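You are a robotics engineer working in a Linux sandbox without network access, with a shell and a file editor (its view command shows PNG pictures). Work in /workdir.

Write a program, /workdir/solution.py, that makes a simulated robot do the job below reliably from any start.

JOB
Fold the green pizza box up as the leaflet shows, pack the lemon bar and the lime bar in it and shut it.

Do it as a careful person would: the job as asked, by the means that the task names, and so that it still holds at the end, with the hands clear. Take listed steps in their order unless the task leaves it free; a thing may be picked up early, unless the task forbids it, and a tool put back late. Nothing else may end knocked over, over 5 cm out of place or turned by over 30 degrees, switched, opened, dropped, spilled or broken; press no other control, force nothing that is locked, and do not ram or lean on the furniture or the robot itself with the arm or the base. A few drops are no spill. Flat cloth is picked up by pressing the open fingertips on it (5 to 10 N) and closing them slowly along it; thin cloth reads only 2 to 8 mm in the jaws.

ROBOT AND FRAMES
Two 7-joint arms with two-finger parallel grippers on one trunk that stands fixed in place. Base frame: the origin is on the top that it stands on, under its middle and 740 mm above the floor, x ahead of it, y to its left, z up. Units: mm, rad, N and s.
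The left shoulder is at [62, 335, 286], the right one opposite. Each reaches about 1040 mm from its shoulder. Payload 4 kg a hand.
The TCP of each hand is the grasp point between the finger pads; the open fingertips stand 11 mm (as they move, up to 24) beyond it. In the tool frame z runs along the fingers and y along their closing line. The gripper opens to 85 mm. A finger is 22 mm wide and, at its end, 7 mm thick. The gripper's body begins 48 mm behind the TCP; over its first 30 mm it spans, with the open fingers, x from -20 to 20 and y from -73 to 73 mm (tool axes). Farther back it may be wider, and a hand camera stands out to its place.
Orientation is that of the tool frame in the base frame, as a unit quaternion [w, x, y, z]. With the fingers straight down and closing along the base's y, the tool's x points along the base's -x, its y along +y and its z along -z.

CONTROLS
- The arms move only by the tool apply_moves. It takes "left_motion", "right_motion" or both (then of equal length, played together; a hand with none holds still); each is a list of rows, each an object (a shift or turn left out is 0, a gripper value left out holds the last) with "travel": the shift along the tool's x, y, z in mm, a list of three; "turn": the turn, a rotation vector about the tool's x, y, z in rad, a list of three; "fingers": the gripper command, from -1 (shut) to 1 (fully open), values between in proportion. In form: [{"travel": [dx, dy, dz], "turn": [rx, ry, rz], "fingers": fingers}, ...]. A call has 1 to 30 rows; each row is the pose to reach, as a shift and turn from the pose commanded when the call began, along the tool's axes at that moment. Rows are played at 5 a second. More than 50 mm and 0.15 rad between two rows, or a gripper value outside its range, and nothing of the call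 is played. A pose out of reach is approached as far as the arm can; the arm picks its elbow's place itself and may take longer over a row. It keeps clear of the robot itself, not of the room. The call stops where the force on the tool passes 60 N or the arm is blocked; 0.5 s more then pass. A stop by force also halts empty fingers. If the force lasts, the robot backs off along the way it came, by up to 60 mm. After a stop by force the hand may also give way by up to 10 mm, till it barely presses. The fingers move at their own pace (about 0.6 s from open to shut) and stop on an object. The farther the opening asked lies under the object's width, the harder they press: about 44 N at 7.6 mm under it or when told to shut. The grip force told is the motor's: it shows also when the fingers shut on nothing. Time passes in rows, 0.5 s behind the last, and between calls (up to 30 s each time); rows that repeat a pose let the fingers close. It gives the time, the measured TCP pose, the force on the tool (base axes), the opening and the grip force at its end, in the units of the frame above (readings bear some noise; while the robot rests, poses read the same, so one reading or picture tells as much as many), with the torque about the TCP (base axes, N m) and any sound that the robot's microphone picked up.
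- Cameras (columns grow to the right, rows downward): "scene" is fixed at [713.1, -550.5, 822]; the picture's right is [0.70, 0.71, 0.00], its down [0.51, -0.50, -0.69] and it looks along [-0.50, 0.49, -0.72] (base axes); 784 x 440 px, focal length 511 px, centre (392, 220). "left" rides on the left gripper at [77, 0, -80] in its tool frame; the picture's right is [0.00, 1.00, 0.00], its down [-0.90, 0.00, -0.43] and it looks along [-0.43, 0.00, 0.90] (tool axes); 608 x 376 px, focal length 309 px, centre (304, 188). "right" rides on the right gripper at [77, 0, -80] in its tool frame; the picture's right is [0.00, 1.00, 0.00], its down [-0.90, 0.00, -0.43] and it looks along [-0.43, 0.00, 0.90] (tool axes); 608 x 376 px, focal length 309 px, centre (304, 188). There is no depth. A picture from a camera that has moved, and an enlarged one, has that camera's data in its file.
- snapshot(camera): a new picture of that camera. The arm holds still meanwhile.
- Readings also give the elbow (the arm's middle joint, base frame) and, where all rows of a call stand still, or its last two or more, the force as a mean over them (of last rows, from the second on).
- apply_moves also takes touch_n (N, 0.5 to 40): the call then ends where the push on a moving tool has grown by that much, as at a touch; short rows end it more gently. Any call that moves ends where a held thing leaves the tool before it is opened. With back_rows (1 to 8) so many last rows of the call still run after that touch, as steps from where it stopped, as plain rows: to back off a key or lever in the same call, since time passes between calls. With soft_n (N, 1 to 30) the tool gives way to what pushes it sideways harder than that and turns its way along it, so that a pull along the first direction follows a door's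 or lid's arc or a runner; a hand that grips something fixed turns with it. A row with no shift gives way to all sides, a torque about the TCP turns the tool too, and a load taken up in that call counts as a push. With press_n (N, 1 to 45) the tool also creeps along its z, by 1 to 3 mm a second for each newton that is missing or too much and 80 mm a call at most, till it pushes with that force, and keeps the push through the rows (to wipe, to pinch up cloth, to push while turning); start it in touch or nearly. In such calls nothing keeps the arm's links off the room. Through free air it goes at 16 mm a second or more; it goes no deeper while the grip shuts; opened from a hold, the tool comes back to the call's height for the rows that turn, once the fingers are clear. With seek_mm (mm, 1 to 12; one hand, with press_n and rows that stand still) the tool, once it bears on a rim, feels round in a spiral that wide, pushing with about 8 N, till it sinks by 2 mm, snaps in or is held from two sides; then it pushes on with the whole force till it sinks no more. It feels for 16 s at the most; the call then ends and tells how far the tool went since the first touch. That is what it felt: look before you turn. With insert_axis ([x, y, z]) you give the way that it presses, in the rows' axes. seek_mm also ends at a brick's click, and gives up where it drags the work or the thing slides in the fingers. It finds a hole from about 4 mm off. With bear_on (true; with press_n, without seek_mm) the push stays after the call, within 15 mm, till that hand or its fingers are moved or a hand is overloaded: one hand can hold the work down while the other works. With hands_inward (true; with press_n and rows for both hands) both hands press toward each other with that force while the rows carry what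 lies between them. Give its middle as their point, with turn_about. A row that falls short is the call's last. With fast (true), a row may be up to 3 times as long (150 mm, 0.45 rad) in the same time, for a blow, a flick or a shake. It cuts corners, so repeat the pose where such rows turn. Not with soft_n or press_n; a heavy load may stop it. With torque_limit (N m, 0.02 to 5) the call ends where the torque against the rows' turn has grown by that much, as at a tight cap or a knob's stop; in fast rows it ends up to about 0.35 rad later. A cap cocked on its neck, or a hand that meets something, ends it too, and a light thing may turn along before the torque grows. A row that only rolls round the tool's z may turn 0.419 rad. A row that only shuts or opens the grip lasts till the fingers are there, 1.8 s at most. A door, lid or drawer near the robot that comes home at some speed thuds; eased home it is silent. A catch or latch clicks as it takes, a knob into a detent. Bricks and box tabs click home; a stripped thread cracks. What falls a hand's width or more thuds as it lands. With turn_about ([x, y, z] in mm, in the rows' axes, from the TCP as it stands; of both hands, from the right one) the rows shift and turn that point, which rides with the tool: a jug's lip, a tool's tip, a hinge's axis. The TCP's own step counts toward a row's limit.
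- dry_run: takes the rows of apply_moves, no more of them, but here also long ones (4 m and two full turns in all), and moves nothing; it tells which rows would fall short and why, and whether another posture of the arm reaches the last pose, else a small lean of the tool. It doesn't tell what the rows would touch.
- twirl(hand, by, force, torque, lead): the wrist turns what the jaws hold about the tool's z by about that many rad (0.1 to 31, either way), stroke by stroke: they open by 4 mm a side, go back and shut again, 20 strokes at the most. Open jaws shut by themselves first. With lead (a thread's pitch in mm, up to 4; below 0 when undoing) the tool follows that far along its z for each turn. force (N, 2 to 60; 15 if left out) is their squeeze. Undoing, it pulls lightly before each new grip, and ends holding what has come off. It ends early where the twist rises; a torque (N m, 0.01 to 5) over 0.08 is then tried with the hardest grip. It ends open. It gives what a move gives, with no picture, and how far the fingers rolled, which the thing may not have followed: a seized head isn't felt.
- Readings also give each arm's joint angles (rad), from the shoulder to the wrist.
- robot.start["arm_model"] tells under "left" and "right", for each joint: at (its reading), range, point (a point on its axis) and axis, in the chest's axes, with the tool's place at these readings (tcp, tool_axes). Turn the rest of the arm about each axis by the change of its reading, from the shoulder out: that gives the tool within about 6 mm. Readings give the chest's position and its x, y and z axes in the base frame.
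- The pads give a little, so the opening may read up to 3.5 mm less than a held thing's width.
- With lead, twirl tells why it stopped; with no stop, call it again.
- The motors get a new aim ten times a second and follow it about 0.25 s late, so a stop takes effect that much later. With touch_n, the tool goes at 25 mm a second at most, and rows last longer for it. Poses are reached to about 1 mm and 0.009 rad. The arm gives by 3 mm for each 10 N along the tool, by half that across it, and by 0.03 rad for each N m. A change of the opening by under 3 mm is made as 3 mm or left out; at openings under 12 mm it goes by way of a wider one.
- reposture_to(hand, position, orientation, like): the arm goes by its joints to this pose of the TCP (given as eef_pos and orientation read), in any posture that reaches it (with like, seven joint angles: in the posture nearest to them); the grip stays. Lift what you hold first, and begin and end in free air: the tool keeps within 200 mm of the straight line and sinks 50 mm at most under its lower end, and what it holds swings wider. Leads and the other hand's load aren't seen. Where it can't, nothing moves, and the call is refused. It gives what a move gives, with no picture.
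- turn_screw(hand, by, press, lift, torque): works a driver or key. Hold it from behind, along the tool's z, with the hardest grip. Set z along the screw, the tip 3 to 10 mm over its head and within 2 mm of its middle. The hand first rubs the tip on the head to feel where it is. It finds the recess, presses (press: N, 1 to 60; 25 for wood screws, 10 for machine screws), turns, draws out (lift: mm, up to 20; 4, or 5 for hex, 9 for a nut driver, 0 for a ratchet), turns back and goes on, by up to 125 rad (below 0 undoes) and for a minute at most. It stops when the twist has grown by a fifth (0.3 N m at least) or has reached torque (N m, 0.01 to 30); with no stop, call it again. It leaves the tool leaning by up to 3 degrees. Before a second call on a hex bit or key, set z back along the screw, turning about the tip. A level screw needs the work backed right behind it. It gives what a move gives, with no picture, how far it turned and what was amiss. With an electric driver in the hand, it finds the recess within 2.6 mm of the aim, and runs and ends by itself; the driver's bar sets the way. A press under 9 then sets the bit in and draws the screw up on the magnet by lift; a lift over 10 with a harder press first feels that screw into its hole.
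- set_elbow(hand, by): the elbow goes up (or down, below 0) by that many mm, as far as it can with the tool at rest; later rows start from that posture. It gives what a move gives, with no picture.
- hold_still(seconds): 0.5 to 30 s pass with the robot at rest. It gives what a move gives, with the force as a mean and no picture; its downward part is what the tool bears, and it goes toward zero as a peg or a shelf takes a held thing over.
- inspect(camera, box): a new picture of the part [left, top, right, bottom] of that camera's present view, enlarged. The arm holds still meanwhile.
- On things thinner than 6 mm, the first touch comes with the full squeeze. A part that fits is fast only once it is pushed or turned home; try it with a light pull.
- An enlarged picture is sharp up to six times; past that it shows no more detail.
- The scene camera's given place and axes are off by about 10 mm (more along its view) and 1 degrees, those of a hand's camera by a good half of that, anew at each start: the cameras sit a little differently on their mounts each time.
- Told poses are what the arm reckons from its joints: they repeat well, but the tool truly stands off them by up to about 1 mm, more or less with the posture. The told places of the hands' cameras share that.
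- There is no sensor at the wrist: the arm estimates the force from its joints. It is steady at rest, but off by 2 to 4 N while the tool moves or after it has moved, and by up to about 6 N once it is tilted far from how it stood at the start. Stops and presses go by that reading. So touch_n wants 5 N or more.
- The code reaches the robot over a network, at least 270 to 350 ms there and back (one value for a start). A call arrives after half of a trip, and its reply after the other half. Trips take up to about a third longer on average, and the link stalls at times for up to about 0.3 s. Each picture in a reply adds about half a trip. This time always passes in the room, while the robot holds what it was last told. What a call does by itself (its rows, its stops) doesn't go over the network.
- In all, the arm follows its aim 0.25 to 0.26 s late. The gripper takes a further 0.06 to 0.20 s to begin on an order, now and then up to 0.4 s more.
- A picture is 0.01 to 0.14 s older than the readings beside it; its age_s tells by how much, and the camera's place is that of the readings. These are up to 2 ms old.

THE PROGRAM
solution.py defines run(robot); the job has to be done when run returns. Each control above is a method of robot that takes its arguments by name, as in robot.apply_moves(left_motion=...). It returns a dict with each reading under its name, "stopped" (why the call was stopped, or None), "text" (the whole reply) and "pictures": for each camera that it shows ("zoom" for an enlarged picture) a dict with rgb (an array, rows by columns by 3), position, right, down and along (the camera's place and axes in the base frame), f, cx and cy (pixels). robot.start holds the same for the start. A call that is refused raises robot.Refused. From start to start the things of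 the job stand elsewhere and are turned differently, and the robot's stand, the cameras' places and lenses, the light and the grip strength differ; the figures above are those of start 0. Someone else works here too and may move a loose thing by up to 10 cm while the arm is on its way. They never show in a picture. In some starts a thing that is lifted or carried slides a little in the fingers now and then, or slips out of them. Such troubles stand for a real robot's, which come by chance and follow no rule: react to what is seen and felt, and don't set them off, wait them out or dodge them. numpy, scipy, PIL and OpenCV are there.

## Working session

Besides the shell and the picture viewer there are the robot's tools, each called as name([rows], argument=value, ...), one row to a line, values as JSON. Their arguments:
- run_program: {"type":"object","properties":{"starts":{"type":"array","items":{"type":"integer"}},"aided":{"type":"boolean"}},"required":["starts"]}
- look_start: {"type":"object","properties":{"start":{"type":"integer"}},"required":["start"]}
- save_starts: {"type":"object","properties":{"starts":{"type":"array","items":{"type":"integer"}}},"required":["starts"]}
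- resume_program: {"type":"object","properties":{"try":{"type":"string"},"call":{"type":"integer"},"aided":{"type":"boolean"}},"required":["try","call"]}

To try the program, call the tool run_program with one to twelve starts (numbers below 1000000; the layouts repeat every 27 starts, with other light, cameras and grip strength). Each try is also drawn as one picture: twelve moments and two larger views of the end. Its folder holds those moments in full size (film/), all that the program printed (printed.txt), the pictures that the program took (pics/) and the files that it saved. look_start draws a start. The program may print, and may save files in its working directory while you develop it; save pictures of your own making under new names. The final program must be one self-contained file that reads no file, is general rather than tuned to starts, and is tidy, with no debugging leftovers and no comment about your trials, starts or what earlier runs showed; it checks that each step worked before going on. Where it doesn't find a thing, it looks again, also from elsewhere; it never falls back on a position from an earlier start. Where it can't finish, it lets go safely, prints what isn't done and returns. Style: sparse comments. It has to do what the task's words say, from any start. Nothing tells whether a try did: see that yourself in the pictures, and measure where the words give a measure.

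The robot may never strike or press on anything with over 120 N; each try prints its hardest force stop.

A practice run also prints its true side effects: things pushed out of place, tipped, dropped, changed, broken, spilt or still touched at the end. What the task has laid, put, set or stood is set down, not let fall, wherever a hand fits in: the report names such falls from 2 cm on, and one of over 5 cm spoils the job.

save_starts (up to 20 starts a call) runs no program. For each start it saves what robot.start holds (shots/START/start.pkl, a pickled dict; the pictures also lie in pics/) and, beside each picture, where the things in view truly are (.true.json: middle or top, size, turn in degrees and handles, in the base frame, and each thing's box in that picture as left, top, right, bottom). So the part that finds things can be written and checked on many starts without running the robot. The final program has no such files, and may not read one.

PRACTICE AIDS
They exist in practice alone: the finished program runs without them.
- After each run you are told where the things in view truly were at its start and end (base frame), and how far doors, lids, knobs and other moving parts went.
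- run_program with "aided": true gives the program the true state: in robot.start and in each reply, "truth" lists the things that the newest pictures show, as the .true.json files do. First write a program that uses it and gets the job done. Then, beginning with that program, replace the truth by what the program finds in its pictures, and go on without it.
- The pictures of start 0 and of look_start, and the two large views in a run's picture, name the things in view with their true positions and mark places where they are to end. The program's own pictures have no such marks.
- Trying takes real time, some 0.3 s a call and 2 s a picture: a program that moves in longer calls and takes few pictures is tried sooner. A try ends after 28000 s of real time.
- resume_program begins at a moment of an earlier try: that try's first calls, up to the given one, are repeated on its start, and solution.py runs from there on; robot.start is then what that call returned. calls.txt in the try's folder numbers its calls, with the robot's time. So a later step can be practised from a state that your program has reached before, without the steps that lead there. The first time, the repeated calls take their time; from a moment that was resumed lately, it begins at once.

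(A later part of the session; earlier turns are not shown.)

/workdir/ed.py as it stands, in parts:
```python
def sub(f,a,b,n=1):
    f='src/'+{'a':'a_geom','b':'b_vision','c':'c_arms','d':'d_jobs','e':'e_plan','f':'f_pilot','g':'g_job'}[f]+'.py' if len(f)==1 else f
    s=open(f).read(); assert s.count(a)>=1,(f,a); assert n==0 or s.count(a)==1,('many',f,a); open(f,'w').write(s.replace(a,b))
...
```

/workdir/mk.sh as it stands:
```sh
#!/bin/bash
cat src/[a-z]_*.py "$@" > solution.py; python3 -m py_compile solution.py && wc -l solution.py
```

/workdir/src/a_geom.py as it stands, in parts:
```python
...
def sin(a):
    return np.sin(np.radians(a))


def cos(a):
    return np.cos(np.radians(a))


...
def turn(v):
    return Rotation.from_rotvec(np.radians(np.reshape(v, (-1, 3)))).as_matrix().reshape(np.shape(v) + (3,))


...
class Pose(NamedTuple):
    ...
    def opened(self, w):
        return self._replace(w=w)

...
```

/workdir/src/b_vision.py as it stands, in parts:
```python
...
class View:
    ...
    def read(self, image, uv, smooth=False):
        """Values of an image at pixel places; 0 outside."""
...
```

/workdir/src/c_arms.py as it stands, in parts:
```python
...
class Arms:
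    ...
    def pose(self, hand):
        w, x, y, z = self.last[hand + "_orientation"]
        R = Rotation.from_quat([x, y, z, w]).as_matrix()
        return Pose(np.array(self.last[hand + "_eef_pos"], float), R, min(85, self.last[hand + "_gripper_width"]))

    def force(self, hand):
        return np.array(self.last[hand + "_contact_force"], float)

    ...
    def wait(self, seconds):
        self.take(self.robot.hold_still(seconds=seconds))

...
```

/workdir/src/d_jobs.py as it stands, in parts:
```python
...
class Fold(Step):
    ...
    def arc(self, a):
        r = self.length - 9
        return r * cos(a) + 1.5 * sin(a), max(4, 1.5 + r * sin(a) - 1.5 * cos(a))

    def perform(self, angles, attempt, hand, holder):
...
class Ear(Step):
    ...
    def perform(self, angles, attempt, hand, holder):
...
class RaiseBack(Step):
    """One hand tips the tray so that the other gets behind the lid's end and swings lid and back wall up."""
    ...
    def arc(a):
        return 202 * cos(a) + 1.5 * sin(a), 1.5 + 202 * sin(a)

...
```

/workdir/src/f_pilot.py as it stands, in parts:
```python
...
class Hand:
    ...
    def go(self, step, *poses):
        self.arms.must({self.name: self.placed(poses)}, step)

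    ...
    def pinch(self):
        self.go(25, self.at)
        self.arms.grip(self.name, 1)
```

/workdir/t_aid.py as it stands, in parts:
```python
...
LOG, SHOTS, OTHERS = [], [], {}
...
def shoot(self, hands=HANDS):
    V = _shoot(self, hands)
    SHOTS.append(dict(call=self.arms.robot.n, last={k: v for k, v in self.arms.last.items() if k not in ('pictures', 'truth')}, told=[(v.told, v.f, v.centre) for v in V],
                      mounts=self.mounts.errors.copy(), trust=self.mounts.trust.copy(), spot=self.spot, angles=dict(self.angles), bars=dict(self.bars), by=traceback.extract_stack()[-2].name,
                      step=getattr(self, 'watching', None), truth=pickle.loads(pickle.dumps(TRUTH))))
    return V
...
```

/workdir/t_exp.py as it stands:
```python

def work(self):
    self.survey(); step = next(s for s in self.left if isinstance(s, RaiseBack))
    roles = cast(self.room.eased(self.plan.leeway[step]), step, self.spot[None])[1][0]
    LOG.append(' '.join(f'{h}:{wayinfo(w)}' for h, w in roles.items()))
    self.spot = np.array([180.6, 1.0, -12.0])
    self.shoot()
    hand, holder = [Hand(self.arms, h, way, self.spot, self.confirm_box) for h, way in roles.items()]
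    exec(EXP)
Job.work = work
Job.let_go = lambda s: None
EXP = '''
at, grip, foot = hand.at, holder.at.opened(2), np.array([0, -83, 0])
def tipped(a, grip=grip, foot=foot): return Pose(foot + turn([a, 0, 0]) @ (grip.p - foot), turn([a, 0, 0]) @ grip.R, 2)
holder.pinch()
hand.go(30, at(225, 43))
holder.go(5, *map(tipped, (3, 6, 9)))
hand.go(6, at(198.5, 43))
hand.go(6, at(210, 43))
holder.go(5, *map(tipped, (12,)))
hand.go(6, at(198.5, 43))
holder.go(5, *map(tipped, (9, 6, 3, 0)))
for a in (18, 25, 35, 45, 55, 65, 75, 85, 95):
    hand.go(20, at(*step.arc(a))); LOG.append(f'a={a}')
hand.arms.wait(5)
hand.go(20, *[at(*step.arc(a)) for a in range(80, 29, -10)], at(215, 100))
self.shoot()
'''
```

resume_program(try="107_start1152", call=375, aided=true)

```text
start 1152: the program ran to its end; ended at 779 s after 9 calls; force stops 0; side effects: gift front is still touched; gift inner is still touched; picture: runs/111_start1152/film.png
truly, at the start (base frame, mm): green pizza box middle [167.0, 1.0, 2.0], turned 12.0 degrees; lemon bar middle [-5.0, -216.0, 10.0], turned -19.0 degrees; green pizza box inside top [167.0, 2.0, 3.0], turned 12.0 degrees; lime bar middle [181.0, -254.0, 10.0], turned -12.0 degrees; green pizza box right front ear middle [289.0, -84.0, 2.0], turned to -0.0 degrees (shut 90.0, open 0.0); green pizza box right side middle [268.0, 21.0, 2.0], turned to -0.0 degrees (shut 90.0, open 0.0); leaflet middle [440.0, 198.0, 133.0], turned -100.0 degrees; green pizza box front wall middle [189.0, -104.0, 2.0], turned to -0.0 degrees (shut 90.0, open 0.0); green pizza box wall top middle [195.0, -133.0, 2.0], turned to -0.0 degrees (shut 90.0, open 0.0); green pizza box inner wall middle [200.0, -161.0, 2.0], turned to 0.0 degrees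 (shut 90.0, open 0.0); green pizza box right back ear middle [246.0, 126.0, 2.0], turned to 0.0 degrees (shut 90.0, open 0.0); loaf tin middle [495.0, -280.0, 35.0], turned -84.0 degrees; green pizza box back wall middle [146.0, 106.0, 2.0], turned to -0.0 degrees (shut 90.0, open 0.0); green pizza box left front ear middle [89.0, -125.0, 2.0], turned to -0.0 degrees (shut 90.0, open 0.0); green pizza box left side middle [67.0, -20.0, 2.0], turned to -0.0 degrees (shut 90.0, open 0.0); green pizza box right lid wing middle [215.0, 227.0, 2.0], turned to 0.0 degrees (shut 90.0, open 0.0)
truly, at the end (base frame, mm): green pizza box middle [179.0, 1.0, 11.0], turned -12.0 degrees; lemon bar middle [-5.0, -216.0, 10.0], turned -19.0 degrees; green pizza box inside top [179.0, 2.0, 12.0], turned -12.0 degrees; lime bar middle [341.0, -361.0, 10.0], turned 30.0 degrees; green pizza box wall top middle [162.0, -81.0, 53.0], turned to 80.3 degrees (shut 90.0, open 0.0); green pizza box inner wall middle [163.0, -76.0, 29.0], turned to 100.2 degrees (shut 90.0, open 0.0); green pizza box front wall middle [161.0, -82.0, 27.0], turned to 89.6 degrees (shut 90.0, open 0.0); green pizza box lid flap middle [237.0, 273.0, 56.0], turned to 101.2 degrees (shut 90.0, open 0.0); green pizza box right front ear middle [208.0, -88.0, 26.0], turned to 89.6 degrees (shut 90.0, open 0.0); green pizza box lid middle [222.0, 204.0, 30.0], turned to -0.8 degrees (shut 90.0, open 0.0); green pizza box right side middle [253.0, -18.0, 36.0], turned to 91.4 degrees (shut 90.0, open 0.0); green pizza box left side middle [103.0, 14.0, 36.0], turned to 89.8 degrees (shut 90.0, open 0.0); green pizza box right lid wing middle [303.0, 189.0, 47.0], turned to 59.7 degrees (shut 90.0, open 0.0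); green pizza box left lid wing middle [143.0, 223.0, 47.0], turned to 61.0 degrees (shut 90.0, open 0.0); green pizza box right back ear middle [241.0, 64.0, 44.0], turned to 90.2 degrees (shut 90.0, open 0.0); green pizza box left back ear middle [147.0, 83.0, 45.0], turned to 91.9 degrees (shut 90.0, open 0.0)
truly, parts that move: green pizza box right front ear turns from 90 (shut) to 0 (open) degrees: -0 at the start, -0 to 89.6 on the way, 89.6 at the end; green pizza box right side turns from 90 (shut) to 0 (open) degrees: -0 at the start, -0 to 91.4 on the way, 91.4 at the end; green pizza box front wall turns from 90 (shut) to 0 (open) degrees: -0 at the start, -0 to 89.8 on the way, 89.6 at the end; green pizza box wall top turns from 90 (shut) to 0 (open) degrees: -0 at the start, -0 to 80.4 on the way, 80.3 at the end; green pizza box inner wall turns from 90 (shut) to 0 (open) degrees: 0 at the start, 0 to 100.2 on the way, 100.2 at the end; green pizza box right back ear turns from 90 (shut) to 0 (open) degrees: 0 at the start, 0 to 90.3 on the way, 90.2 at the end; green pizza box back wall turns from 90 (shut) to 0 (open) degrees: -0 at the start, -1.9 to -0 on the way, -1.5 at the end; green pizza box left front ear turns from 90 (shut) to 0 (open) degrees: -0 at the start, -0 to -0 on the way, -0 at the end
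Stopped: a pose was out of reach
Not done: raising the back wall, packing the bars, bringing the lid down, shutting the lid
```

```bash
cd /workdir && cut -c1-400 runs/111_start1152/log.txt | head -30; cat src/c_arms.py
```

```text
PLAN Fold s-:166 Fold s+:753 Ear e--:228 Ear e-+:354 Ear e+-:574 Ear e++:544 LiftFront:770 Roll:597 Lock:1298 Fold w-:519 Fold w+:821 Fold flap:528 RaiseBack:403 Pack:1274 Pack:1292 LowerLid:51 PressLid:2849
left:(21 319 51) h90 l(8 12) right:(0 -78 43) h0 l(0 0)
  #3 770s apply |l F(1 1 0) |r*5 p(164 -76 43) w30/0 F(2 -1 -1) 
  #4 772s apply |l F(1 1 0) |r*3 p(165 -76 43) w10/40 F(2 -1 -2)  T: inner=100
  #5 774s apply |l*4 p(268 309 50) w0/30 F(0 0 1) |r F(2 -1 -1) 
  #6 775s apply |l F(1 1 1) |r*3 p(163 -81 43) w10/40 F(1 0 -1)  T: back=-2 box(179 0 -12)
  #7 777s apply |l*5 p(263 286 50) w0/30 F(3 9 1) |r F(0 -5 0)  T: box(178 -3 -12)
  #8 778s apply |l*2 p(264 294 51) w0/30 F(0 0 -1) |r F(1 0 -1)  T: box(179 1 -12)
  #9 779s apply |l F(0 0 -1) |r*1 p(164 -81 43) w10/40 F(2 0 -1) right hand out of reach, approached as far as the arm can: row 1 (row 1: joint 4 at its end (1 is at the shoulder); short by 2.0 mm and 0.052 rad)
END real 70s


# ---------------------------------------------------------------- moving the arms

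def evened(rows):
    n = max(map(len, rows.values()))
    return {h: r + r[-1:] * (n - len(r)) for h, r in rows.items()}


class Arms:
    def __init__(self, robot):
        self.robot, self.last = robot, robot.start
        self.aim = {h: self.pose(h) for h in HANDS}
        self.heard = ""

    def pose(self, hand):
        w, x, y, z = self.last[hand + "_orientation"]
        R = Rotation.from_quat([x, y, z, w]).as_matrix()
        return Pose(np.array(self.last[hand + "_eef_pos"], float), R, min(85, self.last[hand + "_gripper_width"]))

    def force(self, hand):
        return np.array(self.last[hand + "_contact_force"], float)

    def settle(self, hands):
        for h in hands:
            self.aim[h] = self.pose(h).opened(self.aim[h].w)

    def take(self, reply):
        self.last = reply
        self.heard += " ".join(line for line in reply["text"].split("\n") if line.startswith("heard"))

    def motion(self, rows):
        def told(start, poses):
            turned = np.zeros(3)
            for q in poses:
                short = np.radians(turn_of(start.R.T @ q.R))
                turned = min(short, short - 2 * np.pi * short / max(norm(short), 1e-9), key=lambda v: norm(v - turned))
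                yield {"travel": ((q.p - start.p) @ start.R).tolist(), "turn": turned.tolist(),
                       "fingers": float(np.clip(q.w / 42.5 - 1, -1, 1))}
        return {h + "_motion": list(told(self.aim[h], r[:30])) for h, r in rows.items()}

    def reaches(self, rows):
        return "short by" not in self.robot.dry_run(**self.motion(evened(rows)))["text"]

    def play(self, rows, carrying=False, **options):
        """Plays rows of poses; gives why it stopped early, or None."""
        rows = evened(rows)
        left = max(map(len, rows.values()))
        for _ in range(left // 30 + 12):
            self.take(self.robot.apply_moves(**self.motion(rows), **options))
            why = self.last["stopped"]
            row = re.search(r"row (\d+)", why or "")
            done = int(row.group(1)) if row else min(30, left)
            for h, r in rows.items():
                self.aim[h] = r[done - 1]
            if "out of reach" in self.last["text"]:
                self.settle(rows)
                raise Trouble("a pose was out of reach")
            lead = dict.fromkeys(rows, [])
            if why:
                self.settle(HANDS)
                if "held thing" not in why or carrying:
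                    return why
                lead = evened({h: between([self.aim[h], r[done - 1]], 30) for h, r in rows.items()})
            rows = {h: lead[h] + r[done:] for h, r in rows.items()}
            left = max(map(len, rows.values()))
            if not left:
                return None
        return "stopped too often"

    def must(self, ways, step=30, carrying=False):
        """Straight lines through each hand's poses, at step mm a row."""
        why = self.play({h: between([self.aim[h], *way], step) for h, way in ways.items()}, carrying)
        if why:
            raise Trouble(why)

    def rise(self, hands, height):
        if hands:
            self.must({h: [self.aim[h].raised(max(height - self.aim[h].p[2], 20))] for h in hands}, 35)
            self.settle(hands)

    def grip(self, hand, w):
        self.play({hand: [self.aim[hand].opened(w)] * 3})

    def squeeze(self, hand, width, firmly):
        """Closes on something soft just enough to lift it, since a deeper stroke dents it; tells whether it is held."""
        for depth, enough in [(4.5, 1.1), (5.5, 0.7)][firmly:]:
            self.grip(hand, width + 3)
            self.grip(hand, width - depth)
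            if self.holds(hand, enough):
                return True
        return False

    def holds(self, hand, force=0.45):
        readings = []
        for _ in range(3):
            self.wait(0.5)
            readings.append(self.last[hand + "_gripper_force"])
        return np.mean(readings) > force

    def bear_on(self, hand, force):
        down = (-UP @ self.aim[hand].R).tolist()
        self.play({hand: [self.aim[hand]] * 5}, press_n=force, bear_on=True, insert_axis=down)
        self.settle([hand])

    def wait(self, seconds):
        self.take(self.robot.hold_still(seconds=seconds))

    def reposture(self, hand, pose):
        x, y, z, w = Rotation.from_matrix(pose.R).as_quat().tolist()
        for _ in range(8):
            with contextlib.suppress(self.robot.Refused):
                self.take(self.robot.reposture_to(hand=hand, position=pose.p.tolist(), orientation=[w, x, y, z],
                                                  like=joints_for(hand, pose).tolist()))
                break
        else:
            raise Trouble("the arm finds no way into its usual posture")
        self.aim[hand] = pose.opened(self.aim[hand].w)
        if self.last["stopped"]:
            self.settle(HANDS)
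            raise Trouble(self.last["stopped"])

    def twisted(self, hand):
        stray = wrap(np.degrees(self.last[hand + "_joint angles"] - joints_for(hand, self.aim[hand])))
        return abs(stray[2]) > 62 or abs(stray[4]) > 100

    def mend_elbow(self, hand, slack):
        if norm(arm_shape(hand, *self.aim[hand][:2])[0] - self.last[hand + "_elbow"]) > slack:
            self.take(self.robot.set_elbow(hand=hand, by=300))
            self.settle([hand])
```

```bash
cd /workdir && cat > e54.py <<'E'
from ed import sub
sub('d', '''        hand.go(6, at(198.5 - 1.5 * attempt, 43))
        holder.go(5, *map(tipped, (6, 3, 0)))
''', '''        idle = hand.force() - holder.force()
        # A lid that hangs low is caught by the very fingertip and buckles; the push tells of that.
        for u, z in (198.5, 43), (199.8, 36), (200.8, 30):
            hand.go(6, at(210, hand.pose().p[2] * 0 + z), at(u - 1.5 * attempt, z))
            if (hand.force() - holder.force() - idle)[1] / 2 < 4:
                break
        holder.go(5, *map(tipped, (6, 3, 0)))
''')
E
cat ed.py; python3 - <<'E'
s=open('/workdir/t_exp.py').read()
head=s[:s.index("EXP = '''")]
open('/workdir/t_exp.py','w').write(head+"""EXP = '''
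at, grip, foot = hand.at, holder.at.opened(2), np.array([0, -83, 0])
def tipped(a, grip=grip, foot=foot): return Pose(foot + turn([a, 0, 0]) @ (grip.p - foot), turn([a, 0, 0]) @ grip.R, 2)
holder.pinch()
hand.go(30, at(225, 43))
holder.go(5, *map(tipped, (3, 6, 9)))
idle = hand.force() - holder.force()
for u, z in (198.5, 43), (199.8, 36), (200.8, 30):
    hand.go(6, at(210, z), at(u, z))
    LOG.append(f'push {(hand.force() - holder.force() - idle)[1] / 2:.1f}')
    if (hand.force() - holder.force() - idle)[1] / 2 < 4:
        break
holder.go(5, *map(tipped, (6, 3, 0)))
for a in (18, 25, 35, 45, 55, 65, 75, 85, 95):
    hand.go(20, at(*step.arc(a))); LOG.append(f'a={a}')
hand.arms.wait(5)
hand.go(20, *[at(*step.arc(a)) for a in range(80, 29, -10)], at(215, 100))
self.shoot()
'''
""")
E
./mk.sh t_aid.py t_res.py t_exp.py
```

```text
def sub(f,a,b,n=1):
    f='src/'+{'a':'a_geom','b':'b_vision','c':'c_arms','d':'d_jobs','e':'e_plan','f':'f_pilot','g':'g_job'}[f]+'.py' if len(f)==1 else f
    s=open(f).read(); assert s.count(a)>=1,(f,a); assert n==0 or s.count(a)==1,('many',f,a); open(f,'w').write(s.replace(a,b))
def span(f,a,b,new):
    f='src/'+{'a':'a_geom','b':'b_vision','c':'c_arms','d':'d_jobs','e':'e_plan','f':'f_pilot','g':'g_job'}[f]+'.py' if len(f)==1 else f
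    s=open(f).read(); i=s.index(a); j=s.index(b,i); open(f,'w').write(s[:i]+new+s[j:])
2409 solution.py
```

resume_program(try="107_start1152", call=375, aided=true)

```text
start 1152: the program ran to its end; ended at 802 s after 22 calls; force stops 0; side effects: gift front is still touched; gift inner is still touched; picture: runs/112_start1152/film.png
truly, at the start (base frame, mm): green pizza box middle [167.0, 1.0, 2.0], turned 12.0 degrees; lemon bar middle [-5.0, -216.0, 10.0], turned -19.0 degrees; green pizza box inside top [167.0, 2.0, 3.0], turned 12.0 degrees; lime bar middle [181.0, -254.0, 10.0], turned -12.0 degrees; green pizza box right front ear middle [289.0, -84.0, 2.0], turned to -0.0 degrees (shut 90.0, open 0.0); green pizza box right side middle [268.0, 21.0, 2.0], turned to -0.0 degrees (shut 90.0, open 0.0); leaflet middle [440.0, 198.0, 133.0], turned -100.0 degrees; green pizza box front wall middle [189.0, -104.0, 2.0], turned to -0.0 degrees (shut 90.0, open 0.0); green pizza box wall top middle [195.0, -133.0, 2.0], turned to -0.0 degrees (shut 90.0, open 0.0); green pizza box inner wall middle [200.0, -161.0, 2.0], turned to 0.0 degrees (shut 90.0, open 0.0); green pizza box right back ear middle [246.0, 126.0, 2.0], turned to 0.0 degrees (shut 90.0, open 0.0); loaf tin middle [495.0, -280.0, 35.0], turned -84.0 degrees; green pizza box back wall middle [146.0, 106.0, 2.0], turned to -0.0 degrees (shut 90.0, open 0.0); green pizza box left front ear middle [89.0, -125.0, 2.0], turned to -0.0 degrees (shut 90.0, open 0.0); green pizza box left side middle [67.0, -20.0, 2.0], turned to -0.0 degrees (shut 90.0, open 0.0); green pizza box right lid wing middle [215.0, 227.0, 2.0], turned to 0.0 degrees (shut 90.0, open 0.0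)
truly, at the end (base frame, mm): green pizza box middle [179.0, 2.0, 2.0], turned -12.0 degrees; lemon bar middle [-5.0, -216.0, 10.0], turned -19.0 degrees; green pizza box inside top [180.0, 4.0, 3.0], turned -12.0 degrees; lime bar middle [341.0, -361.0, 10.0], turned 30.0 degrees; green pizza box wall top middle [163.0, -73.0, 54.0], turned to 80.3 degrees (shut 90.0, open 0.0); green pizza box inner wall middle [164.0, -71.0, 29.0], turned to 100.1 degrees (shut 90.0, open 0.0); green pizza box front wall middle [162.0, -77.0, 28.0], turned to 90.5 degrees (shut 90.0, open 0.0); green pizza box right front ear middle [208.0, -84.0, 27.0], turned to 89.9 degrees (shut 90.0, open 0.0); green pizza box lid flap middle [224.0, 210.0, 152.0], turned to 101.1 degrees (shut 90.0, open 0.0); green pizza box right side middle [254.0, -13.0, 28.0], turned to 91.4 degrees (shut 90.0, open 0.0); green pizza box left side middle [105.0, 19.0, 28.0], turned to 89.8 degrees (shut 90.0, open 0.0); green pizza box lid middle [217.0, 175.0, 85.0], turned to 12.9 degrees (shut 90.0, open 0.0); green pizza box right lid wing middle [295.0, 148.0, 99.0], turned to 59.6 degrees (shut 90.0, open 0.0); green pizza box right back ear middle [242.0, 69.0, 26.0], turned to 90.2 degrees (shut 90.0, open 0.0); green pizza box left back ear middle [149.0, 88.0, 27.0], turned to 91.9 degrees (shut 90.0, open 0.0); green pizza box left lid wing middle [135.0, 183.0, 99.0], turned to 61.0 degrees (shut 90.0, open 0.0)
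truly, parts that move: green pizza box right front ear turns from 90 (shut) to 0 (open) degrees: -0 at the start, -0 to 89.9 on the way, 89.9 at the end; green pizza box right side turns from 90 (shut) to 0 (open) degrees: -0 at the start, -0 to 91.4 on the way, 91.4 at the end; green pizza box front wall turns from 90 (shut) to 0 (open) degrees: -0 at the start, -0 to 90.5 on the way, 90.5 at the end; green pizza box wall top turns from 90 (shut) to 0 (open) degrees: -0 at the start, -0 to 80.4 on the way, 80.3 at the end; green pizza box inner wall turns from 90 (shut) to 0 (open) degrees: 0 at the start, 0 to 100.2 on the way, 100.1 at the end; green pizza box right back ear turns from 90 (shut) to 0 (open) degrees: 0 at the start, 0 to 90.3 on the way, 90.2 at the end; green pizza box back wall turns from 90 (shut) to 0 (open) degrees: -0 at the start, -1.9 to 74.8 on the way, 33.8 at the end; green pizza box left front ear turns from 90 (shut) to 0 (open) degrees: -0 at the start, -0 to -0 on the way, -0 at the end
Not done: raising the back wall, packing the bars, bringing the lid down, shutting the lid
```

```bash
cd /workdir && cut -c1-200 runs/112_start1152/log.txt | head -50
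```

```text
PLAN Fold s-:166 Fold s+:753 Ear e--:228 Ear e-+:354 Ear e+-:574 Ear e++:544 LiftFront:770 Roll:597 Lock:1298 Fold w-:519 Fold w+:821 Fold flap:528 RaiseBack:403 Pack:1274 Pack:1292 LowerLid:51 PressL
left:(21 319 51) h90 l(8 12) right:(0 -78 43) h0 l(0 0)
  #3 770s apply |l F(1 1 0) |r*5 p(164 -76 43) w30/0 F(2 -1 -1) 
  #4 772s apply |l F(1 1 0) |r*3 p(165 -76 43) w10/40 F(2 -1 -2)  T: inner=100
  #5 774s apply |l*4 p(268 309 50) w0/30 F(0 0 1) |r F(2 -1 -1) 
  #6 775s apply |l F(1 1 1) |r*3 p(163 -81 43) w10/40 F(1 0 -1)  T: back=-2 box(179 0 -12)
  #7 777s apply |l*5 p(263 285 50) w0/30 F(3 10 0) |r F(0 -5 0)  T: box(178 -3 -12)
push 6.7
  #8 779s apply |l*5 p(263 286 43) w0/30 F(1 5 -1) |r F(1 -4 0)  T: box(179 -2 -12)
push 3.8
  #9 780s apply |l F(1 4 1) |r*3 p(164 -76 44) w10/40 F(1 -6 2)  T: lid=5 back=5 box(179 0 -12)
  #10 782s apply |l*2 p(262 280 72) w0/30 F(1 6 -1) |r F(1 -6 2)  T: lid=12 back=8
a=18
  #11 783s apply |l*2 p(260 270 95) w0/30 F(2 6 0) |r F(1 -6 1)  T: lid=16 back=12
a=25
  #12 784s apply |l*2 p(256 252 125) w0/30 F(-1 5 0) |r F(0 -4 1)  T: lid=25 back=16 box(180 2 -12)
a=35
  #13 785s apply |l*2 p(251 230 152) w0/29 F(2 3 -2) |r F(1 -2 1)  T: lid=28 back=24 box(180 3 -12)
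a=45
  #14 786s apply |l*2 p(245 203 175) w0/30 F(0 3 -1) |r F(2 -2 1)  T: lid=30 back=32 box(179 2 -12)
a=55
  #15 788s apply |l*2 p(238 173 192) w0/30 F(-1 2 -1) |r F(1 -2 1)  T: lid=32 back=42
a=65
  #16 789s apply |l*2 p(231 141 204) w0/30 F(-1 2 -1) |r F(1 -2 1)  T: back=52
a=75
  #17 790s apply |l*2 p(224 107 210) w0/30 F(1 2 0) |r F(1 -2 1)  T: back=63
a=85
  #18 791s apply |l*2 p(217 73 210) w0/30 F(0 2 1) |r F(1 -1 1)  T: back=74
a=95
  #19 797s hold_ |l F(0 2 2) |r F(1 -1 1) 
  #20 801s apply |l*15 p(265 300 108) w0/29 F(0 0 0) |r F(1 -1 2)  T: lid=13 back=34
  #22 0s snaps T: e+-=90
END real 103s
```

```bash
cd /workdir && cat > e54.py <<'E'
from ed import sub
sub('d', '''    def arc(a):
        return 202 * cos(a) + 1.5 * sin(a), 1.5 + 202 * sin(a)
''', '''    def arc(a, r=202):
        return r * cos(a) + 1.5 * sin(a), 1.5 + r * sin(a)
''')
sub('d', '''        hand.go(6, at(198.5 - 1.5 * attempt, 43))
        holder.go(5, *map(tipped, (6, 3, 0)))
        hand.go(20, *[at(*self.arc(a)) for a in (18, 25, 35, 45, 55, 65, 75, 85, 95)])
        hand.arms.wait(5)
        hand.go(20, *[at(*self.arc(a)) for a in range(80, 29, -10)], at(215, 100))
''', '''        idle, r = hand.force() - holder.force(), 202
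        hand.go(6, at(208, 36), at(200 - 1.5 * attempt, 36))
        holder.go(5, *map(tipped, (6, 3, 0)))
        # The lid's end clings to the finger, and more than a light push along the lid buckles it.
        for a in (14, 20, 27, 35, 45):
            r += np.clip((hand.force() - holder.force() - idle)[1] / 2 - 2.5, 0, 3) / 1.5
            hand.go(20, at(*self.arc(a, r)))
        hand.go(20, *[at(*self.arc(a, r)) for a in range(55, 96, 10)])
        hand.arms.wait(5)
        hand.go(20, *[at(*self.arc(a, r)) for a in range(80, 29, -10)], at(215, 100))
''')
E
python3 e54.py; python3 - <<'E'
s=open('/workdir/t_exp.py').read()
head=s[:s.index("EXP = '''")]
open('/workdir/t_exp.py','w').write(head+"""EXP = '''
step.perform(self.angles, 0, hand, holder)
self.shoot()
'''
_arc = RaiseBack.arc
def arc_logged(a, r=202):
    if a in (14, 20, 27, 35, 45): LOG.append(f'arc {a} r={r:.1f}')
    return _arc(a, r)
RaiseBack.arc = staticmethod(arc_logged)
""")
E
./mk.sh t_aid.py t_res.py t_exp.py
```

```text
2404 solution.py
```

resume_program(try="107_start1152", call=375, aided=true)

```text
start 1152: the program ran to its end; ended at 798 s after 18 calls; force stops 0; side effects: gift front is still touched; gift inner is still touched; picture: runs/113_start1152/film.png
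truly, at the start (base frame, mm): green pizza box middle [167.0, 1.0, 2.0], turned 12.0 degrees; lemon bar middle [-5.0, -216.0, 10.0], turned -19.0 degrees; green pizza box inside top [167.0, 2.0, 3.0], turned 12.0 degrees; lime bar middle [181.0, -254.0, 10.0], turned -12.0 degrees; green pizza box right front ear middle [289.0, -84.0, 2.0], turned to -0.0 degrees (shut 90.0, open 0.0); green pizza box right side middle [268.0, 21.0, 2.0], turned to -0.0 degrees (shut 90.0, open 0.0); leaflet middle [440.0, 198.0, 133.0], turned -100.0 degrees; green pizza box front wall middle [189.0, -104.0, 2.0], turned to -0.0 degrees (shut 90.0, open 0.0); green pizza box wall top middle [195.0, -133.0, 2.0], turned to -0.0 degrees (shut 90.0, open 0.0); green pizza box inner wall middle [200.0, -161.0, 2.0], turned to 0.0 degrees (shut 90.0, open 0.0); green pizza box right back ear middle [246.0, 126.0, 2.0], turned to 0.0 degrees (shut 90.0, open 0.0); loaf tin middle [495.0, -280.0, 35.0], turned -84.0 degrees; green pizza box back wall middle [146.0, 106.0, 2.0], turned to -0.0 degrees (shut 90.0, open 0.0); green pizza box left front ear middle [89.0, -125.0, 2.0], turned to -0.0 degrees (shut 90.0, open 0.0); green pizza box left side middle [67.0, -20.0, 2.0], turned to -0.0 degrees (shut 90.0, open 0.0); green pizza box right lid wing middle [215.0, 227.0, 2.0], turned to 0.0 degrees (shut 90.0, open 0.0)
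truly, at the end (base frame, mm): green pizza box middle [180.0, 2.0, 2.0], turned -12.0 degrees; lemon bar middle [-5.0, -216.0, 10.0], turned -19.0 degrees; green pizza box inside top [180.0, 4.0, 3.0], turned -12.0 degrees; lime bar middle [341.0, -361.0, 10.0], turned 30.0 degrees; green pizza box wall top middle [163.0, -73.0, 54.0], turned to 80.3 degrees (shut 90.0, open 0.0); green pizza box inner wall middle [164.0, -71.0, 29.0], turned to 100.1 degrees (shut 90.0, open 0.0); green pizza box front wall middle [162.0, -77.0, 28.0], turned to 90.4 degrees (shut 90.0, open 0.0); green pizza box right front ear middle [209.0, -84.0, 27.0], turned to 89.9 degrees (shut 90.0, open 0.0); green pizza box lid flap middle [225.0, 211.0, 152.0], turned to 101.1 degrees (shut 90.0, open 0.0); green pizza box right side middle [254.0, -14.0, 28.0], turned to 91.4 degrees (shut 90.0, open 0.0); green pizza box left side middle [105.0, 19.0, 28.0], turned to 89.8 degrees (shut 90.0, open 0.0); green pizza box lid middle [217.0, 175.0, 87.0], turned to 6.5 degrees (shut 90.0, open 0.0); green pizza box right lid wing middle [295.0, 148.0, 101.0], turned to 59.6 degrees (shut 90.0, open 0.0); green pizza box right back ear middle [243.0, 69.0, 26.0], turned to 90.2 degrees (shut 90.0, open 0.0); green pizza box left back ear middle [149.0, 88.0, 27.0], turned to 91.9 degrees (shut 90.0, open 0.0); green pizza box left lid wing middle [135.0, 183.0, 101.0], turned to 61.0 degrees (shut 90.0, open 0.0)
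truly, parts that move: green pizza box right front ear turns from 90 (shut) to 0 (open) degrees: -0 at the start, -0 to 89.9 on the way, 89.9 at the end; green pizza box right side turns from 90 (shut) to 0 (open) degrees: -0 at the start, -0 to 91.4 on the way, 91.4 at the end; green pizza box front wall turns from 90 (shut) to 0 (open) degrees: -0 at the start, -0 to 90.5 on the way, 90.4 at the end; green pizza box wall top turns from 90 (shut) to 0 (open) degrees: -0 at the start, -0 to 80.4 on the way, 80.3 at the end; green pizza box inner wall turns from 90 (shut) to 0 (open) degrees: 0 at the start, 0 to 100.2 on the way, 100.1 at the end; green pizza box right back ear turns from 90 (shut) to 0 (open) degrees: 0 at the start, 0 to 90.3 on the way, 90.2 at the end; green pizza box back wall turns from 90 (shut) to 0 (open) degrees: -0 at the start, -1.9 to 84.4 on the way, 38.4 at the end; green pizza box left front ear turns from 90 (shut) to 0 (open) degrees: -0 at the start, -0 to -0 on the way, -0 at the end
Not done: raising the back wall, packing the bars, bringing the lid down, shutting the lid
```

```bash
cd /workdir && cut -c1-200 runs/113_start1152/log.txt | head -50; grep -A14 "DO RaiseBack" runs/107_start1147/log.txt | cut -c1-200
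```

```text
PLAN Fold s-:166 Fold s+:753 Ear e--:228 Ear e-+:354 Ear e+-:574 Ear e++:544 LiftFront:770 Roll:597 Lock:1298 Fold w-:519 Fold w+:821 Fold flap:528 RaiseBack:403 Pack:1274 Pack:1292 LowerLid:51 PressL
left:(21 319 51) h90 l(8 12) right:(0 -78 43) h0 l(0 0)
  #3 770s apply |l F(1 1 0) |r*5 p(164 -77 42) w30/0 F(2 -1 -1) 
  #4 772s apply |l F(1 1 0) |r*3 p(165 -76 43) w10/40 F(1 -1 -2)  T: inner=100
  #5 774s apply |l*4 p(268 309 50) w0/30 F(0 1 0) |r F(1 -1 -2) 
  #6 775s apply |l F(1 1 1) |r*3 p(163 -80 43) w10/40 F(0 -1 0)  T: back=-2
  #7 777s apply |l*6 p(263 286 43) w0/30 F(1 6 -1) |r F(2 -5 0)  T: box(179 -1 -12)
  #8 778s apply |l F(2 5 -1) |r*3 p(164 -76 44) w10/40 F(-1 -6 3)  T: lid=6 back=5 box(179 0 -12)
arc 14 r=203.5
  #9 780s apply |l*1 p(262 284 58) w0/30 F(1 5 -2) |r F(-1 -5 2)  T: lid=8 back=8 box(179 1 -12)
arc 20 r=204.5
  #10 781s apply |l*2 p(262 278 79) w0/30 F(1 3 -3) |r F(0 -3 0)  T: lid=11 back=11 box(180 2 -12)
arc 27 r=204.5
  #11 782s apply |l*2 p(259 268 102) w0/30 F(1 4 -1) |r F(1 -3 0)  T: lid=15 back=16
arc 35 r=204.6
  #12 783s apply |l*2 p(256 254 126) w0/30 F(1 4 0) |r F(1 -2 0)  T: lid=18 back=21
arc 45 r=204.6
  #13 785s apply |l*2 p(250 232 154) w0/30 F(0 2 -1) |r F(1 -1 -1)  T: lid=21 back=30
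  #14 788s apply |l*10 p(216 72 212) w0/30 F(2 2 0) |r F(1 -1 -1)  T: lid=18 back=84
  #15 793s hold_ |l F(1 2 1) |r F(1 -1 -1) 
  #16 797s apply |l*15 p(265 299 108) w0/30 F(0 1 -2) |r F(1 -1 0)  T: lid=6 back=38
  #18 0s snaps T: e+-=90
END real 83s
DO RaiseBack try0 box(261 67 179) right:(-21 319 51) h90 l(-8 12) left:(0 -78 43) h180 l(0 0)
  #363 699s apply |l*11 p(262 146 144) w30/0 F(0 1 2) |r*11 p(279 -253 143) w0/27 F(-1 1 1) 
  ~ (261 67 179) sh0.79 d1.5 
  SEE  err([-0.7 -0.2  0.4]) 
  #367 703s apply |l*5 p(262 144 43) w30/0 F(0 0 2) |r F(-1 1 1) 
  #368 704s apply |l*3 p(262 144 43) w10/36 F(0 0 2) |r F(0 1 1)  T: inner=100 box(262 66 180)
  #369 706s apply |l F(-1 0 2) |r*4 p(280 -252 51) w0/27 F(0 1 0) 
  #370 708s apply |l*3 p(263 151 43) w10/23 F(0 0 1) |r F(0 2 1)  T: box(263 68 180)
  #371 709s apply |l F(0 5 0) |r*5 p(280 -227 52) w0/28 F(0 -3 1)  T: box(263 69 180)
  #372 711s apply |l*3 p(262 146 43) w10/23 F(1 2 2) |r F(-1 -1 0)  T: lid=7 box(263 67 180)
  #373 715s apply |l F(0 2 0) |r*18 p(282 -11 212) w0/28 F(0 0 0)  T: back=88 lid=10 box(263 66 180)
  #374 721s hold_ |l F(0 2 0) |r F(0 0 0)  T: lid=9
  #375 725s apply |l F(0 1 0) |r*15 p(280 -242 108) w0/28 F(-1 2 1)  T: lid=0
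  #376 727s apply |l*3 p(262 145 43) w30/0 F(0 1 0) |r F(-1 1 0)  T: inner=99 box(263 67 180)
  #377 728s apply |l*3 p(263 144 144) w30/0 F(0 0 0) |r*3 p(279 -243 145) w0/28 F(0 1 0) 
```

```bash
cd /workdir && cat > e55.py <<'E'
from ed import sub
sub('d', '''            r += np.clip((hand.force() - holder.force() - idle)[1] / 2 - 2.5, 0, 3) / 1.5
''', '''            push = (hand.force() - holder.force() - idle)[1] / 2
            r = min(r + np.clip(push - 2.2, 0, 3) / 1.5, 206.5 - attempt)
''')
E
python3 e55.py; cat > t_arc.py <<'E'
_arc = RaiseBack.arc
def arc_logged(a, r=202):
    if a == 45: LOG.append(f'arc r={r:.1f}')
    return _arc(a, r)
RaiseBack.arc = staticmethod(arc_logged)
E
./mk.sh t_aid.py t_arc.py; tail -n 32 t_aid.py | cut -c1-220; cat src/g_job.py | head -260
```

```text
2376 solution.py
Job.map_room = map_room
_fit, FITS = fit_box, []
def fit_box(*a, **k):
    f = _fit(*a, **k); FITS.append(f); del FITS[:-1]; return f
_study = study
def study(*a):
    f = _study(*a); LOG.append(f'  ~ ({I(f.spot)}) sh{f.share:.2f} d{f.doubt:.1f} ' + ' '.join(f'{short(k)}={f.angles[k]:.0f}±{f.blur[k]:.0f}' for k in a[-1])); return f
_confirm = Job.confirm_box
def confirm(self):
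    try: _confirm(self)
    finally: f = FITS[-1]; LOG.append(f'  ~ confirm {np.round(f.spot - self.spot, 1)} sh{f.share:.2f} d{f.doubt:.1f}')
Job.confirm_box = confirm
_look = Job.look
def look(self, step=Step()):
    self.watching = label(step) if type(step) is not Step else None
    _look(self, step)
    o = 'SEE ' + (label(step) + ' ' + ' '.join(f'{short(k)}={self.angles.get(k, 0):.0f}' for k in step.watch) if self.watching else '')
    if TRUTH['spot'] is not None:
        o += f" err({np.round(self.spot - TRUTH['spot'], 1)}) " + ' '.join(f'{short(k)}:{self.angles.get(k, 0) - v:+.0f}' for k, v in TRUTH['angles'].items() if abs(self.angles.get(k, 0) - v) > 6)
    LOG.append(o if self.watching else '  ' + o); self.watching = None
Job.look = look
_run = run
def run(robot):
    t = time.time()
    try: _run(Spy(robot))
    except Exception: LOG.append(traceback.format_exc()); print(traceback.format_exc(limit=-2)[-300:])
    finally: LOG.append(f'END real {time.time() - t:.0f}s'); flush()
_plan = Plan.__init__
def plan_init(self, *a):
    _plan(self, *a); LOG.append('PLAN ' + ' '.join(f'{label(s)}:{np.isfinite(c).sum()}' + f'/LEEWAY{self.leeway[s]}' * (self.leeway[s] > 0) for s, c in self.own.items()))
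Plan.__init__ = plan_init
spy_on(Job, 'slide', lambda s, n, h, w, k, sh: f'SLIDE {n} {h} at({I(w.at.p)}) l({I(stance(w.at.R)[1])}) k{k} ({I(s.bars[n])}) by({I(sh)}) leeway{s.room.leeway}')


# ---------------------------------------------------------------- the job

BARS = ("lemon", "lime")
SURVEYS = ([((140, 180, 500), 180), ((400, 150, 520), -90), ((330, 200, 460), 0), ((250, 430, 480), 90)],
           [((200, 600, 500), 90), ((370, 400, 500), 0), ((370, 130, 520), 0), ((230, 150, 560), -90)])
FAR_OFF = np.full((1, 3), 1e4)
HALF_TURNS = np.array([[0, 0, 0], [0, 0, 180.0]])


def overhead(point, heading):
    """Poses with the left camera over the point and the right one opposite."""
    return {h: lens_at(np.multiply(point, [1, SIDE[h], 1]), heading * SIDE[h]) for h in HANDS}


def low_points(shapes, ways, spots):
    """Where the box and the hands come down to a bar's height."""
    points = [box_points(shape, 20) for shape in shapes]
    for way in ways:
        centres, radii = balls_of(between(way.poses, 20))
        low = centres[..., 2] - radii < BAR[2] + 8
        points += [centres[low] + np.outer((low * radii)[low], [*toward(a, 1), 0]) for a in range(0, 360, 90)]
    points = np.vstack(points)
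    return place_all(points[points[:, 2] < 45] * [1, 1, 0], np.array(spots)).reshape(-1, 3)


class Job:
    """left: the steps still to do; bars: the spots of those not yet packed; unchecked: the step to be looked at."""

    def __init__(self, robot):
        self.arms, self.mounts, self.order = Arms(robot), Mounts(), stages()
        self.left, self.tries = frozenset(itertools.chain(*self.order)), collections.Counter()
        self.spot, self.angles, self.bars, self.packed, self.sought = None, {}, {}, [], set()
        self.pilot, self.unchecked, self.roles, self.cut_off = None, None, {}, []
        self.tints, self.held, self.slipped = {h: [] for h in HANDS}, None, False

    def work(self):
        self.survey()
        for _ in range(130):
            try:
                if self.unchecked:
                    self.review()
                if not self.left:
                    return
                self.advance()
            except (Trouble, self.arms.robot.Refused) as trouble:
                self.recover(trouble)

    def recover(self, trouble):
        self.tries["mishaps"] += 1
        if self.tries["mishaps"] > 40 or isinstance(trouble, DeadEnd):
            raise trouble
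        self.shun(1)
        self.unchecked = self.unchecked or Step()

    def shun(self, cost):
        for hand, way in self.roles.items():
            self.room.shunned[hand, id(way.at)] += cost * (1 + self.room.shunned[hand, id(way.at)])

    def review(self):
        step = self.unchecked
        self.let_go()
        self.look(step)
        if step.done(self.angles):
            self.left -= {step}
        else:
            self.shun(0.4)
            if self.tries[step] == 2:
                self.plan.ruled_out.append((step, self.spot))
            if step.falls_back(self.angles):
                self.left |= set(next(before for before, stage in zip(self.order, self.order[1:]) if step in stage))
        for slot, name in itertools.product([s for s in self.left if isinstance(s, Pack)], list(self.bars)):
            if name in self.bars and slot.holds(self.spot, self.bars[name]) and self.angles.get("back", 0) > 25:
                self.packed.append(unplace(place(bar_points(8), self.bars.pop(name)), self.spot))
                self.left -= {slot}
        self.unchecked, self.roles = None, {}

    def advance(self):
        """Does the best next thing; margins are cut only where nothing else is left."""
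        for self.room.leeway in LEEWAYS:
            for _, step, station, roles in self.plan.choices(self.left, self.spot, self.bars.values(), self.walls()):
                try:
                    if station is None:
                        return self.pack(step) if isinstance(step, Pack) else self.do(step, roles)
                    drag = self.find_drag(station)
                    if drag:
                        return self.drag(*drag)
                except NoRoom:
                    self.plan.ruled_out.append((step, self.spot if station is None else station))
                    raise
        raise DeadEnd("the hands can't get at the box for " + self.plan.pending(self.left)[0].name)

    # ---- looking

    def shoot(self, hands=HANDS):
        balls, views = robot_balls(self.arms.last, {h: self.arms.pose(h) for h in HANDS}), []
        for h in hands:
            picture = self.arms.robot.snapshot(camera=h)["pictures"][h]
            if self.arms.pose(h).w < 4 and len(self.tints[h]) < 4:
                self.tints[h].append(colour_cast(picture))
            tint = np.mean(self.tints[h] or [np.ones(3)], 0)
            views.append(View(picture, h, self.mounts.errors[HANDS.index(h)], tint, balls))
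        return views

    def survey(self):
        views = self.tour()
        self.map_room(views)
        far = self.room.table[1, 0] - 80
        if far > 400:
            # What stands on the far part of the table is only seen as slim as it is from right above.
            with contextlib.suppress(Trouble):
                self.pilot.bring(overhead((min(far, 530), 200, 475), -90))
                self.map_room(views + self.shoot())
        self.plan = Plan(self.room, self.spot, self.order)
        self.plan.reckon(self.bars.values())

    def tour(self):
        """Takes pictures from above till the flat box and both bars are found."""
        arms, views, tops = self.arms, [], {}
        for h, q in arms.aim.items():
            ups = [q.opened(0).raised(d) for d in range(0, max(1, int(410 - q.p[2])), 10)]
            tops[h] = [ups[0]] + [u for u in ups if arm_shape(h, u.p, u.R @ yaw(180))[3] > 20][-1:]
        with contextlib.suppress(Trouble):
            arms.must(tops, 45)
        for stops in SURVEYS * 2:
            for poses in itertools.starmap(overhead, stops):
                with contextlib.suppress(Trouble):
                    if views:
                        arms.must({h: sweep(h, arms.aim[h], poses[h]) for h in HANDS}, 45)
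                    else:
                        for h in sorted(HANDS, key=lambda h: SIDE[h] * arms.aim[h].p[1]):
                            arms.reposture(h, poses[h])
                views = views[-10:] + self.shoot()
            if self.make_out(views):
                return views
        raise DeadEnd("the flat box and both bars were not found")

    def make_out(self, views):
        spot = find_blank(views)
        if spot is None:
            return False
        fit = fit_box(views, self.mounts, spot, {}, reaches=(12, 12, 8, 5, 3, 2))
        self.spot = np.r_[fit.spot[:2], wrap(fit.spot[2] - 90) + 90]
        self.bars = {name: find_bar(views, name, (self.spot, {})) for name in BARS}
        if fit.share < 0.5 or any(bar is None for bar in self.bars.values()):
            return False
        self.mounts.learn(fit)
        return True

    def map_room(self, views):
        self.room = Room(views, self.spot, list(self.bars.values()))
        self.pilot = Pilot(self.arms, self.room)
        self.note_things()

    def note_things(self, without=None, shapes=()):
        box = np.vstack([box_points(shape, 8) for shape in shapes or [self.angles]] + self.packed)
        bars = [place(bar_points(8), spot) for name, spot in self.bars.items() if name != without]
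        self.pilot.things = cKDTree(np.vstack([place(box, self.spot), *bars]))

    def stand_back(self, sight, elsewhere):
        goals = {}
        for hand in sorted(HANDS, key=lambda h: -SIDE[h] * sight[:, 1].mean()):
            goals[hand] = self.pilot.perch(hand, sight, list(goals.values()), elsewhere)
        self.pilot.bring(goals)

    def look(self, step=Step()):
        """Finds the box and the bars again, from elsewhere if need be; after a step also the hinges that it bent."""
        guesses = [{**self.angles, **outcome} for outcome in (step.result, *step.relapses) if outcome] + [self.angles]
        self.note_things(shapes=guesses)
        for attempt in range(step.seen_from_afar, 5):
            if attempt:
                self.stand_back(place(box_points(guesses[0], 50), self.spot), attempt > 1)
            views = self.shoot()
            fit = study(views, self.mounts, self.spot, guesses, step.watch)
            if attempt and fit.share < 0.5:
                spot = search_box(views, self.spot, guesses[0])
                fit = study(views, self.mounts, spot, guesses, step.watch if attempt < 3 else HINGES)
            if fit.share > 0.5 and fit.doubt < 4 and all(fit.blur[name] < 4 for name in step.watch):
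                break
        if fit.share < 0.35 or fit.doubt > 6:
            raise Trouble("the box can't be made out")
        if fit.share > 0.6:
            self.mounts.learn(fit)
        self.spot, self.angles = fit.spot, fit.angles
        self.note_things()
        self.find_bars(views)

    def find_bars(self, views):
        box = self.spot, self.angles
        for attempt in range(5):
            for name, old in self.bars.items():
                spot = find_bar(views, name, box, old if attempt < 3 else None)
                if spot is None:
                    if max(in_sight(v, place(bar_points(12), old), *box).mean() for v in views) > 0.9:
                        self.sought.add(name)
                elif name in self.sought or norm(spot[:2] - old[:2]) > 22:
                    self.bars[name] = np.r_[spot[:2], old[2] + wrap(spot[2] - old[2], 180)]
                    self.sought.discard(name)
            if not self.sought:
                self.plan.reckon(self.bars.values())
                return self.note_things()
            self.stand_back(place(bar_points(40) * [2, 4, 1], self.bars[min(self.sought)]), attempt > 0)
            views = self.shoot()
        raise DeadEnd(f"the {min(self.sought)} bar is not to be found lying flat")

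    def confirm_box(self):
        fit = fit_box(self.shoot(), self.mounts, self.spot, self.angles, reaches=(10, 6, 3))
        if self.tries[self.unchecked] < 3 and (fit.share < 0.3 or fit.doubt < 4 and moved(fit.spot, self.spot) > 9):
            raise Trouble("the box has been moved")

    # ---- folding and shifting

    def approach(self, roles, spot, busy):
        """Hovers for the ways, which are given at spot; tells whether everything still lies as it did."""
        self.roles, before = roles, [self.spot, *self.bars.values()]
        goals = {h: way.poses[0].placed(spot) for h, way in roles.items()}
        sight = place(box_points(self.angles, 60), self.spot)
        for hand in [h for h in HANDS if h not in roles]:
            goals[hand] = self.pilot.perch(hand, sight, [*goals.values(), *busy])
        self.pilot.bring(goals)
        self.look()
        if max(map(moved, before, [self.spot, *self.bars.values()])) > 10:
            return False
        if any(norm(self.arms.aim[h].p - q.p) > 10 for h, q in goals.items()):
            self.pilot.bring(goals)
        return True

    def do(self, step, roles):
        if self.tries[step] > 6:
            raise DeadEnd(step.name + " does not work")
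        if self.make_room(low_points(step.shapes, roles.values(), [self.spot])):
            return
        if self.approach(roles, self.spot, [q.placed(self.spot) for way in roles.values() for q in way.poses]):
            if not self.arms.reaches({h: [q.placed(self.spot) for q in way.poses] for h, way in roles.items()}):
                raise Trouble("a pose would be out of reach")
            self.unchecked = step
            self.tries[step] += 1
            hands = [Hand(self.arms, h, way, self.spot, self.confirm_box) for h, way in roles.items()]
            step.perform(self.angles, (self.tries[step] - 1) % 4, *hands)

    def walls(self):
        if self.angles.get("lid", 0) > 20:
            return []
        front = ["front"] if self.angles.get("front", 0) > 80 else []
        return front + [side for side in SIDES if abs(self.angles.get(side, 0) - 90) < 9 and not self.packed]

    def find_drag(self, station):
        """Hand, way and the box's spots on a clear course to the station, or None."""
        options, box = [], cKDTree(box_points(self.angles, 8))
        courses = drag_courses(self.room, self.angles, self.spot, station)
        for (cost, spots), wall, hand in itertools.product(courses, self.walls(), HANDS):
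            for way in pinches(wall):
                centres, radii = balls_of(way.poses)
                rolls = arm_shape(hand, place_all(way.at.p, spots), yaw(spots[:, 2]) @ way.at.R)[2]
                if np.ptp(rolls) < 180 and (box.query(centres[:, 6:])[0] - radii[6:]).min() > 2:
                    options.append((cost + way_cost(self.room, hand, way, spots).max(), hand, way, spots))
        cost, *drag = min(options, key=first, default=[np.inf])
        return drag if cost < np.inf else None
```

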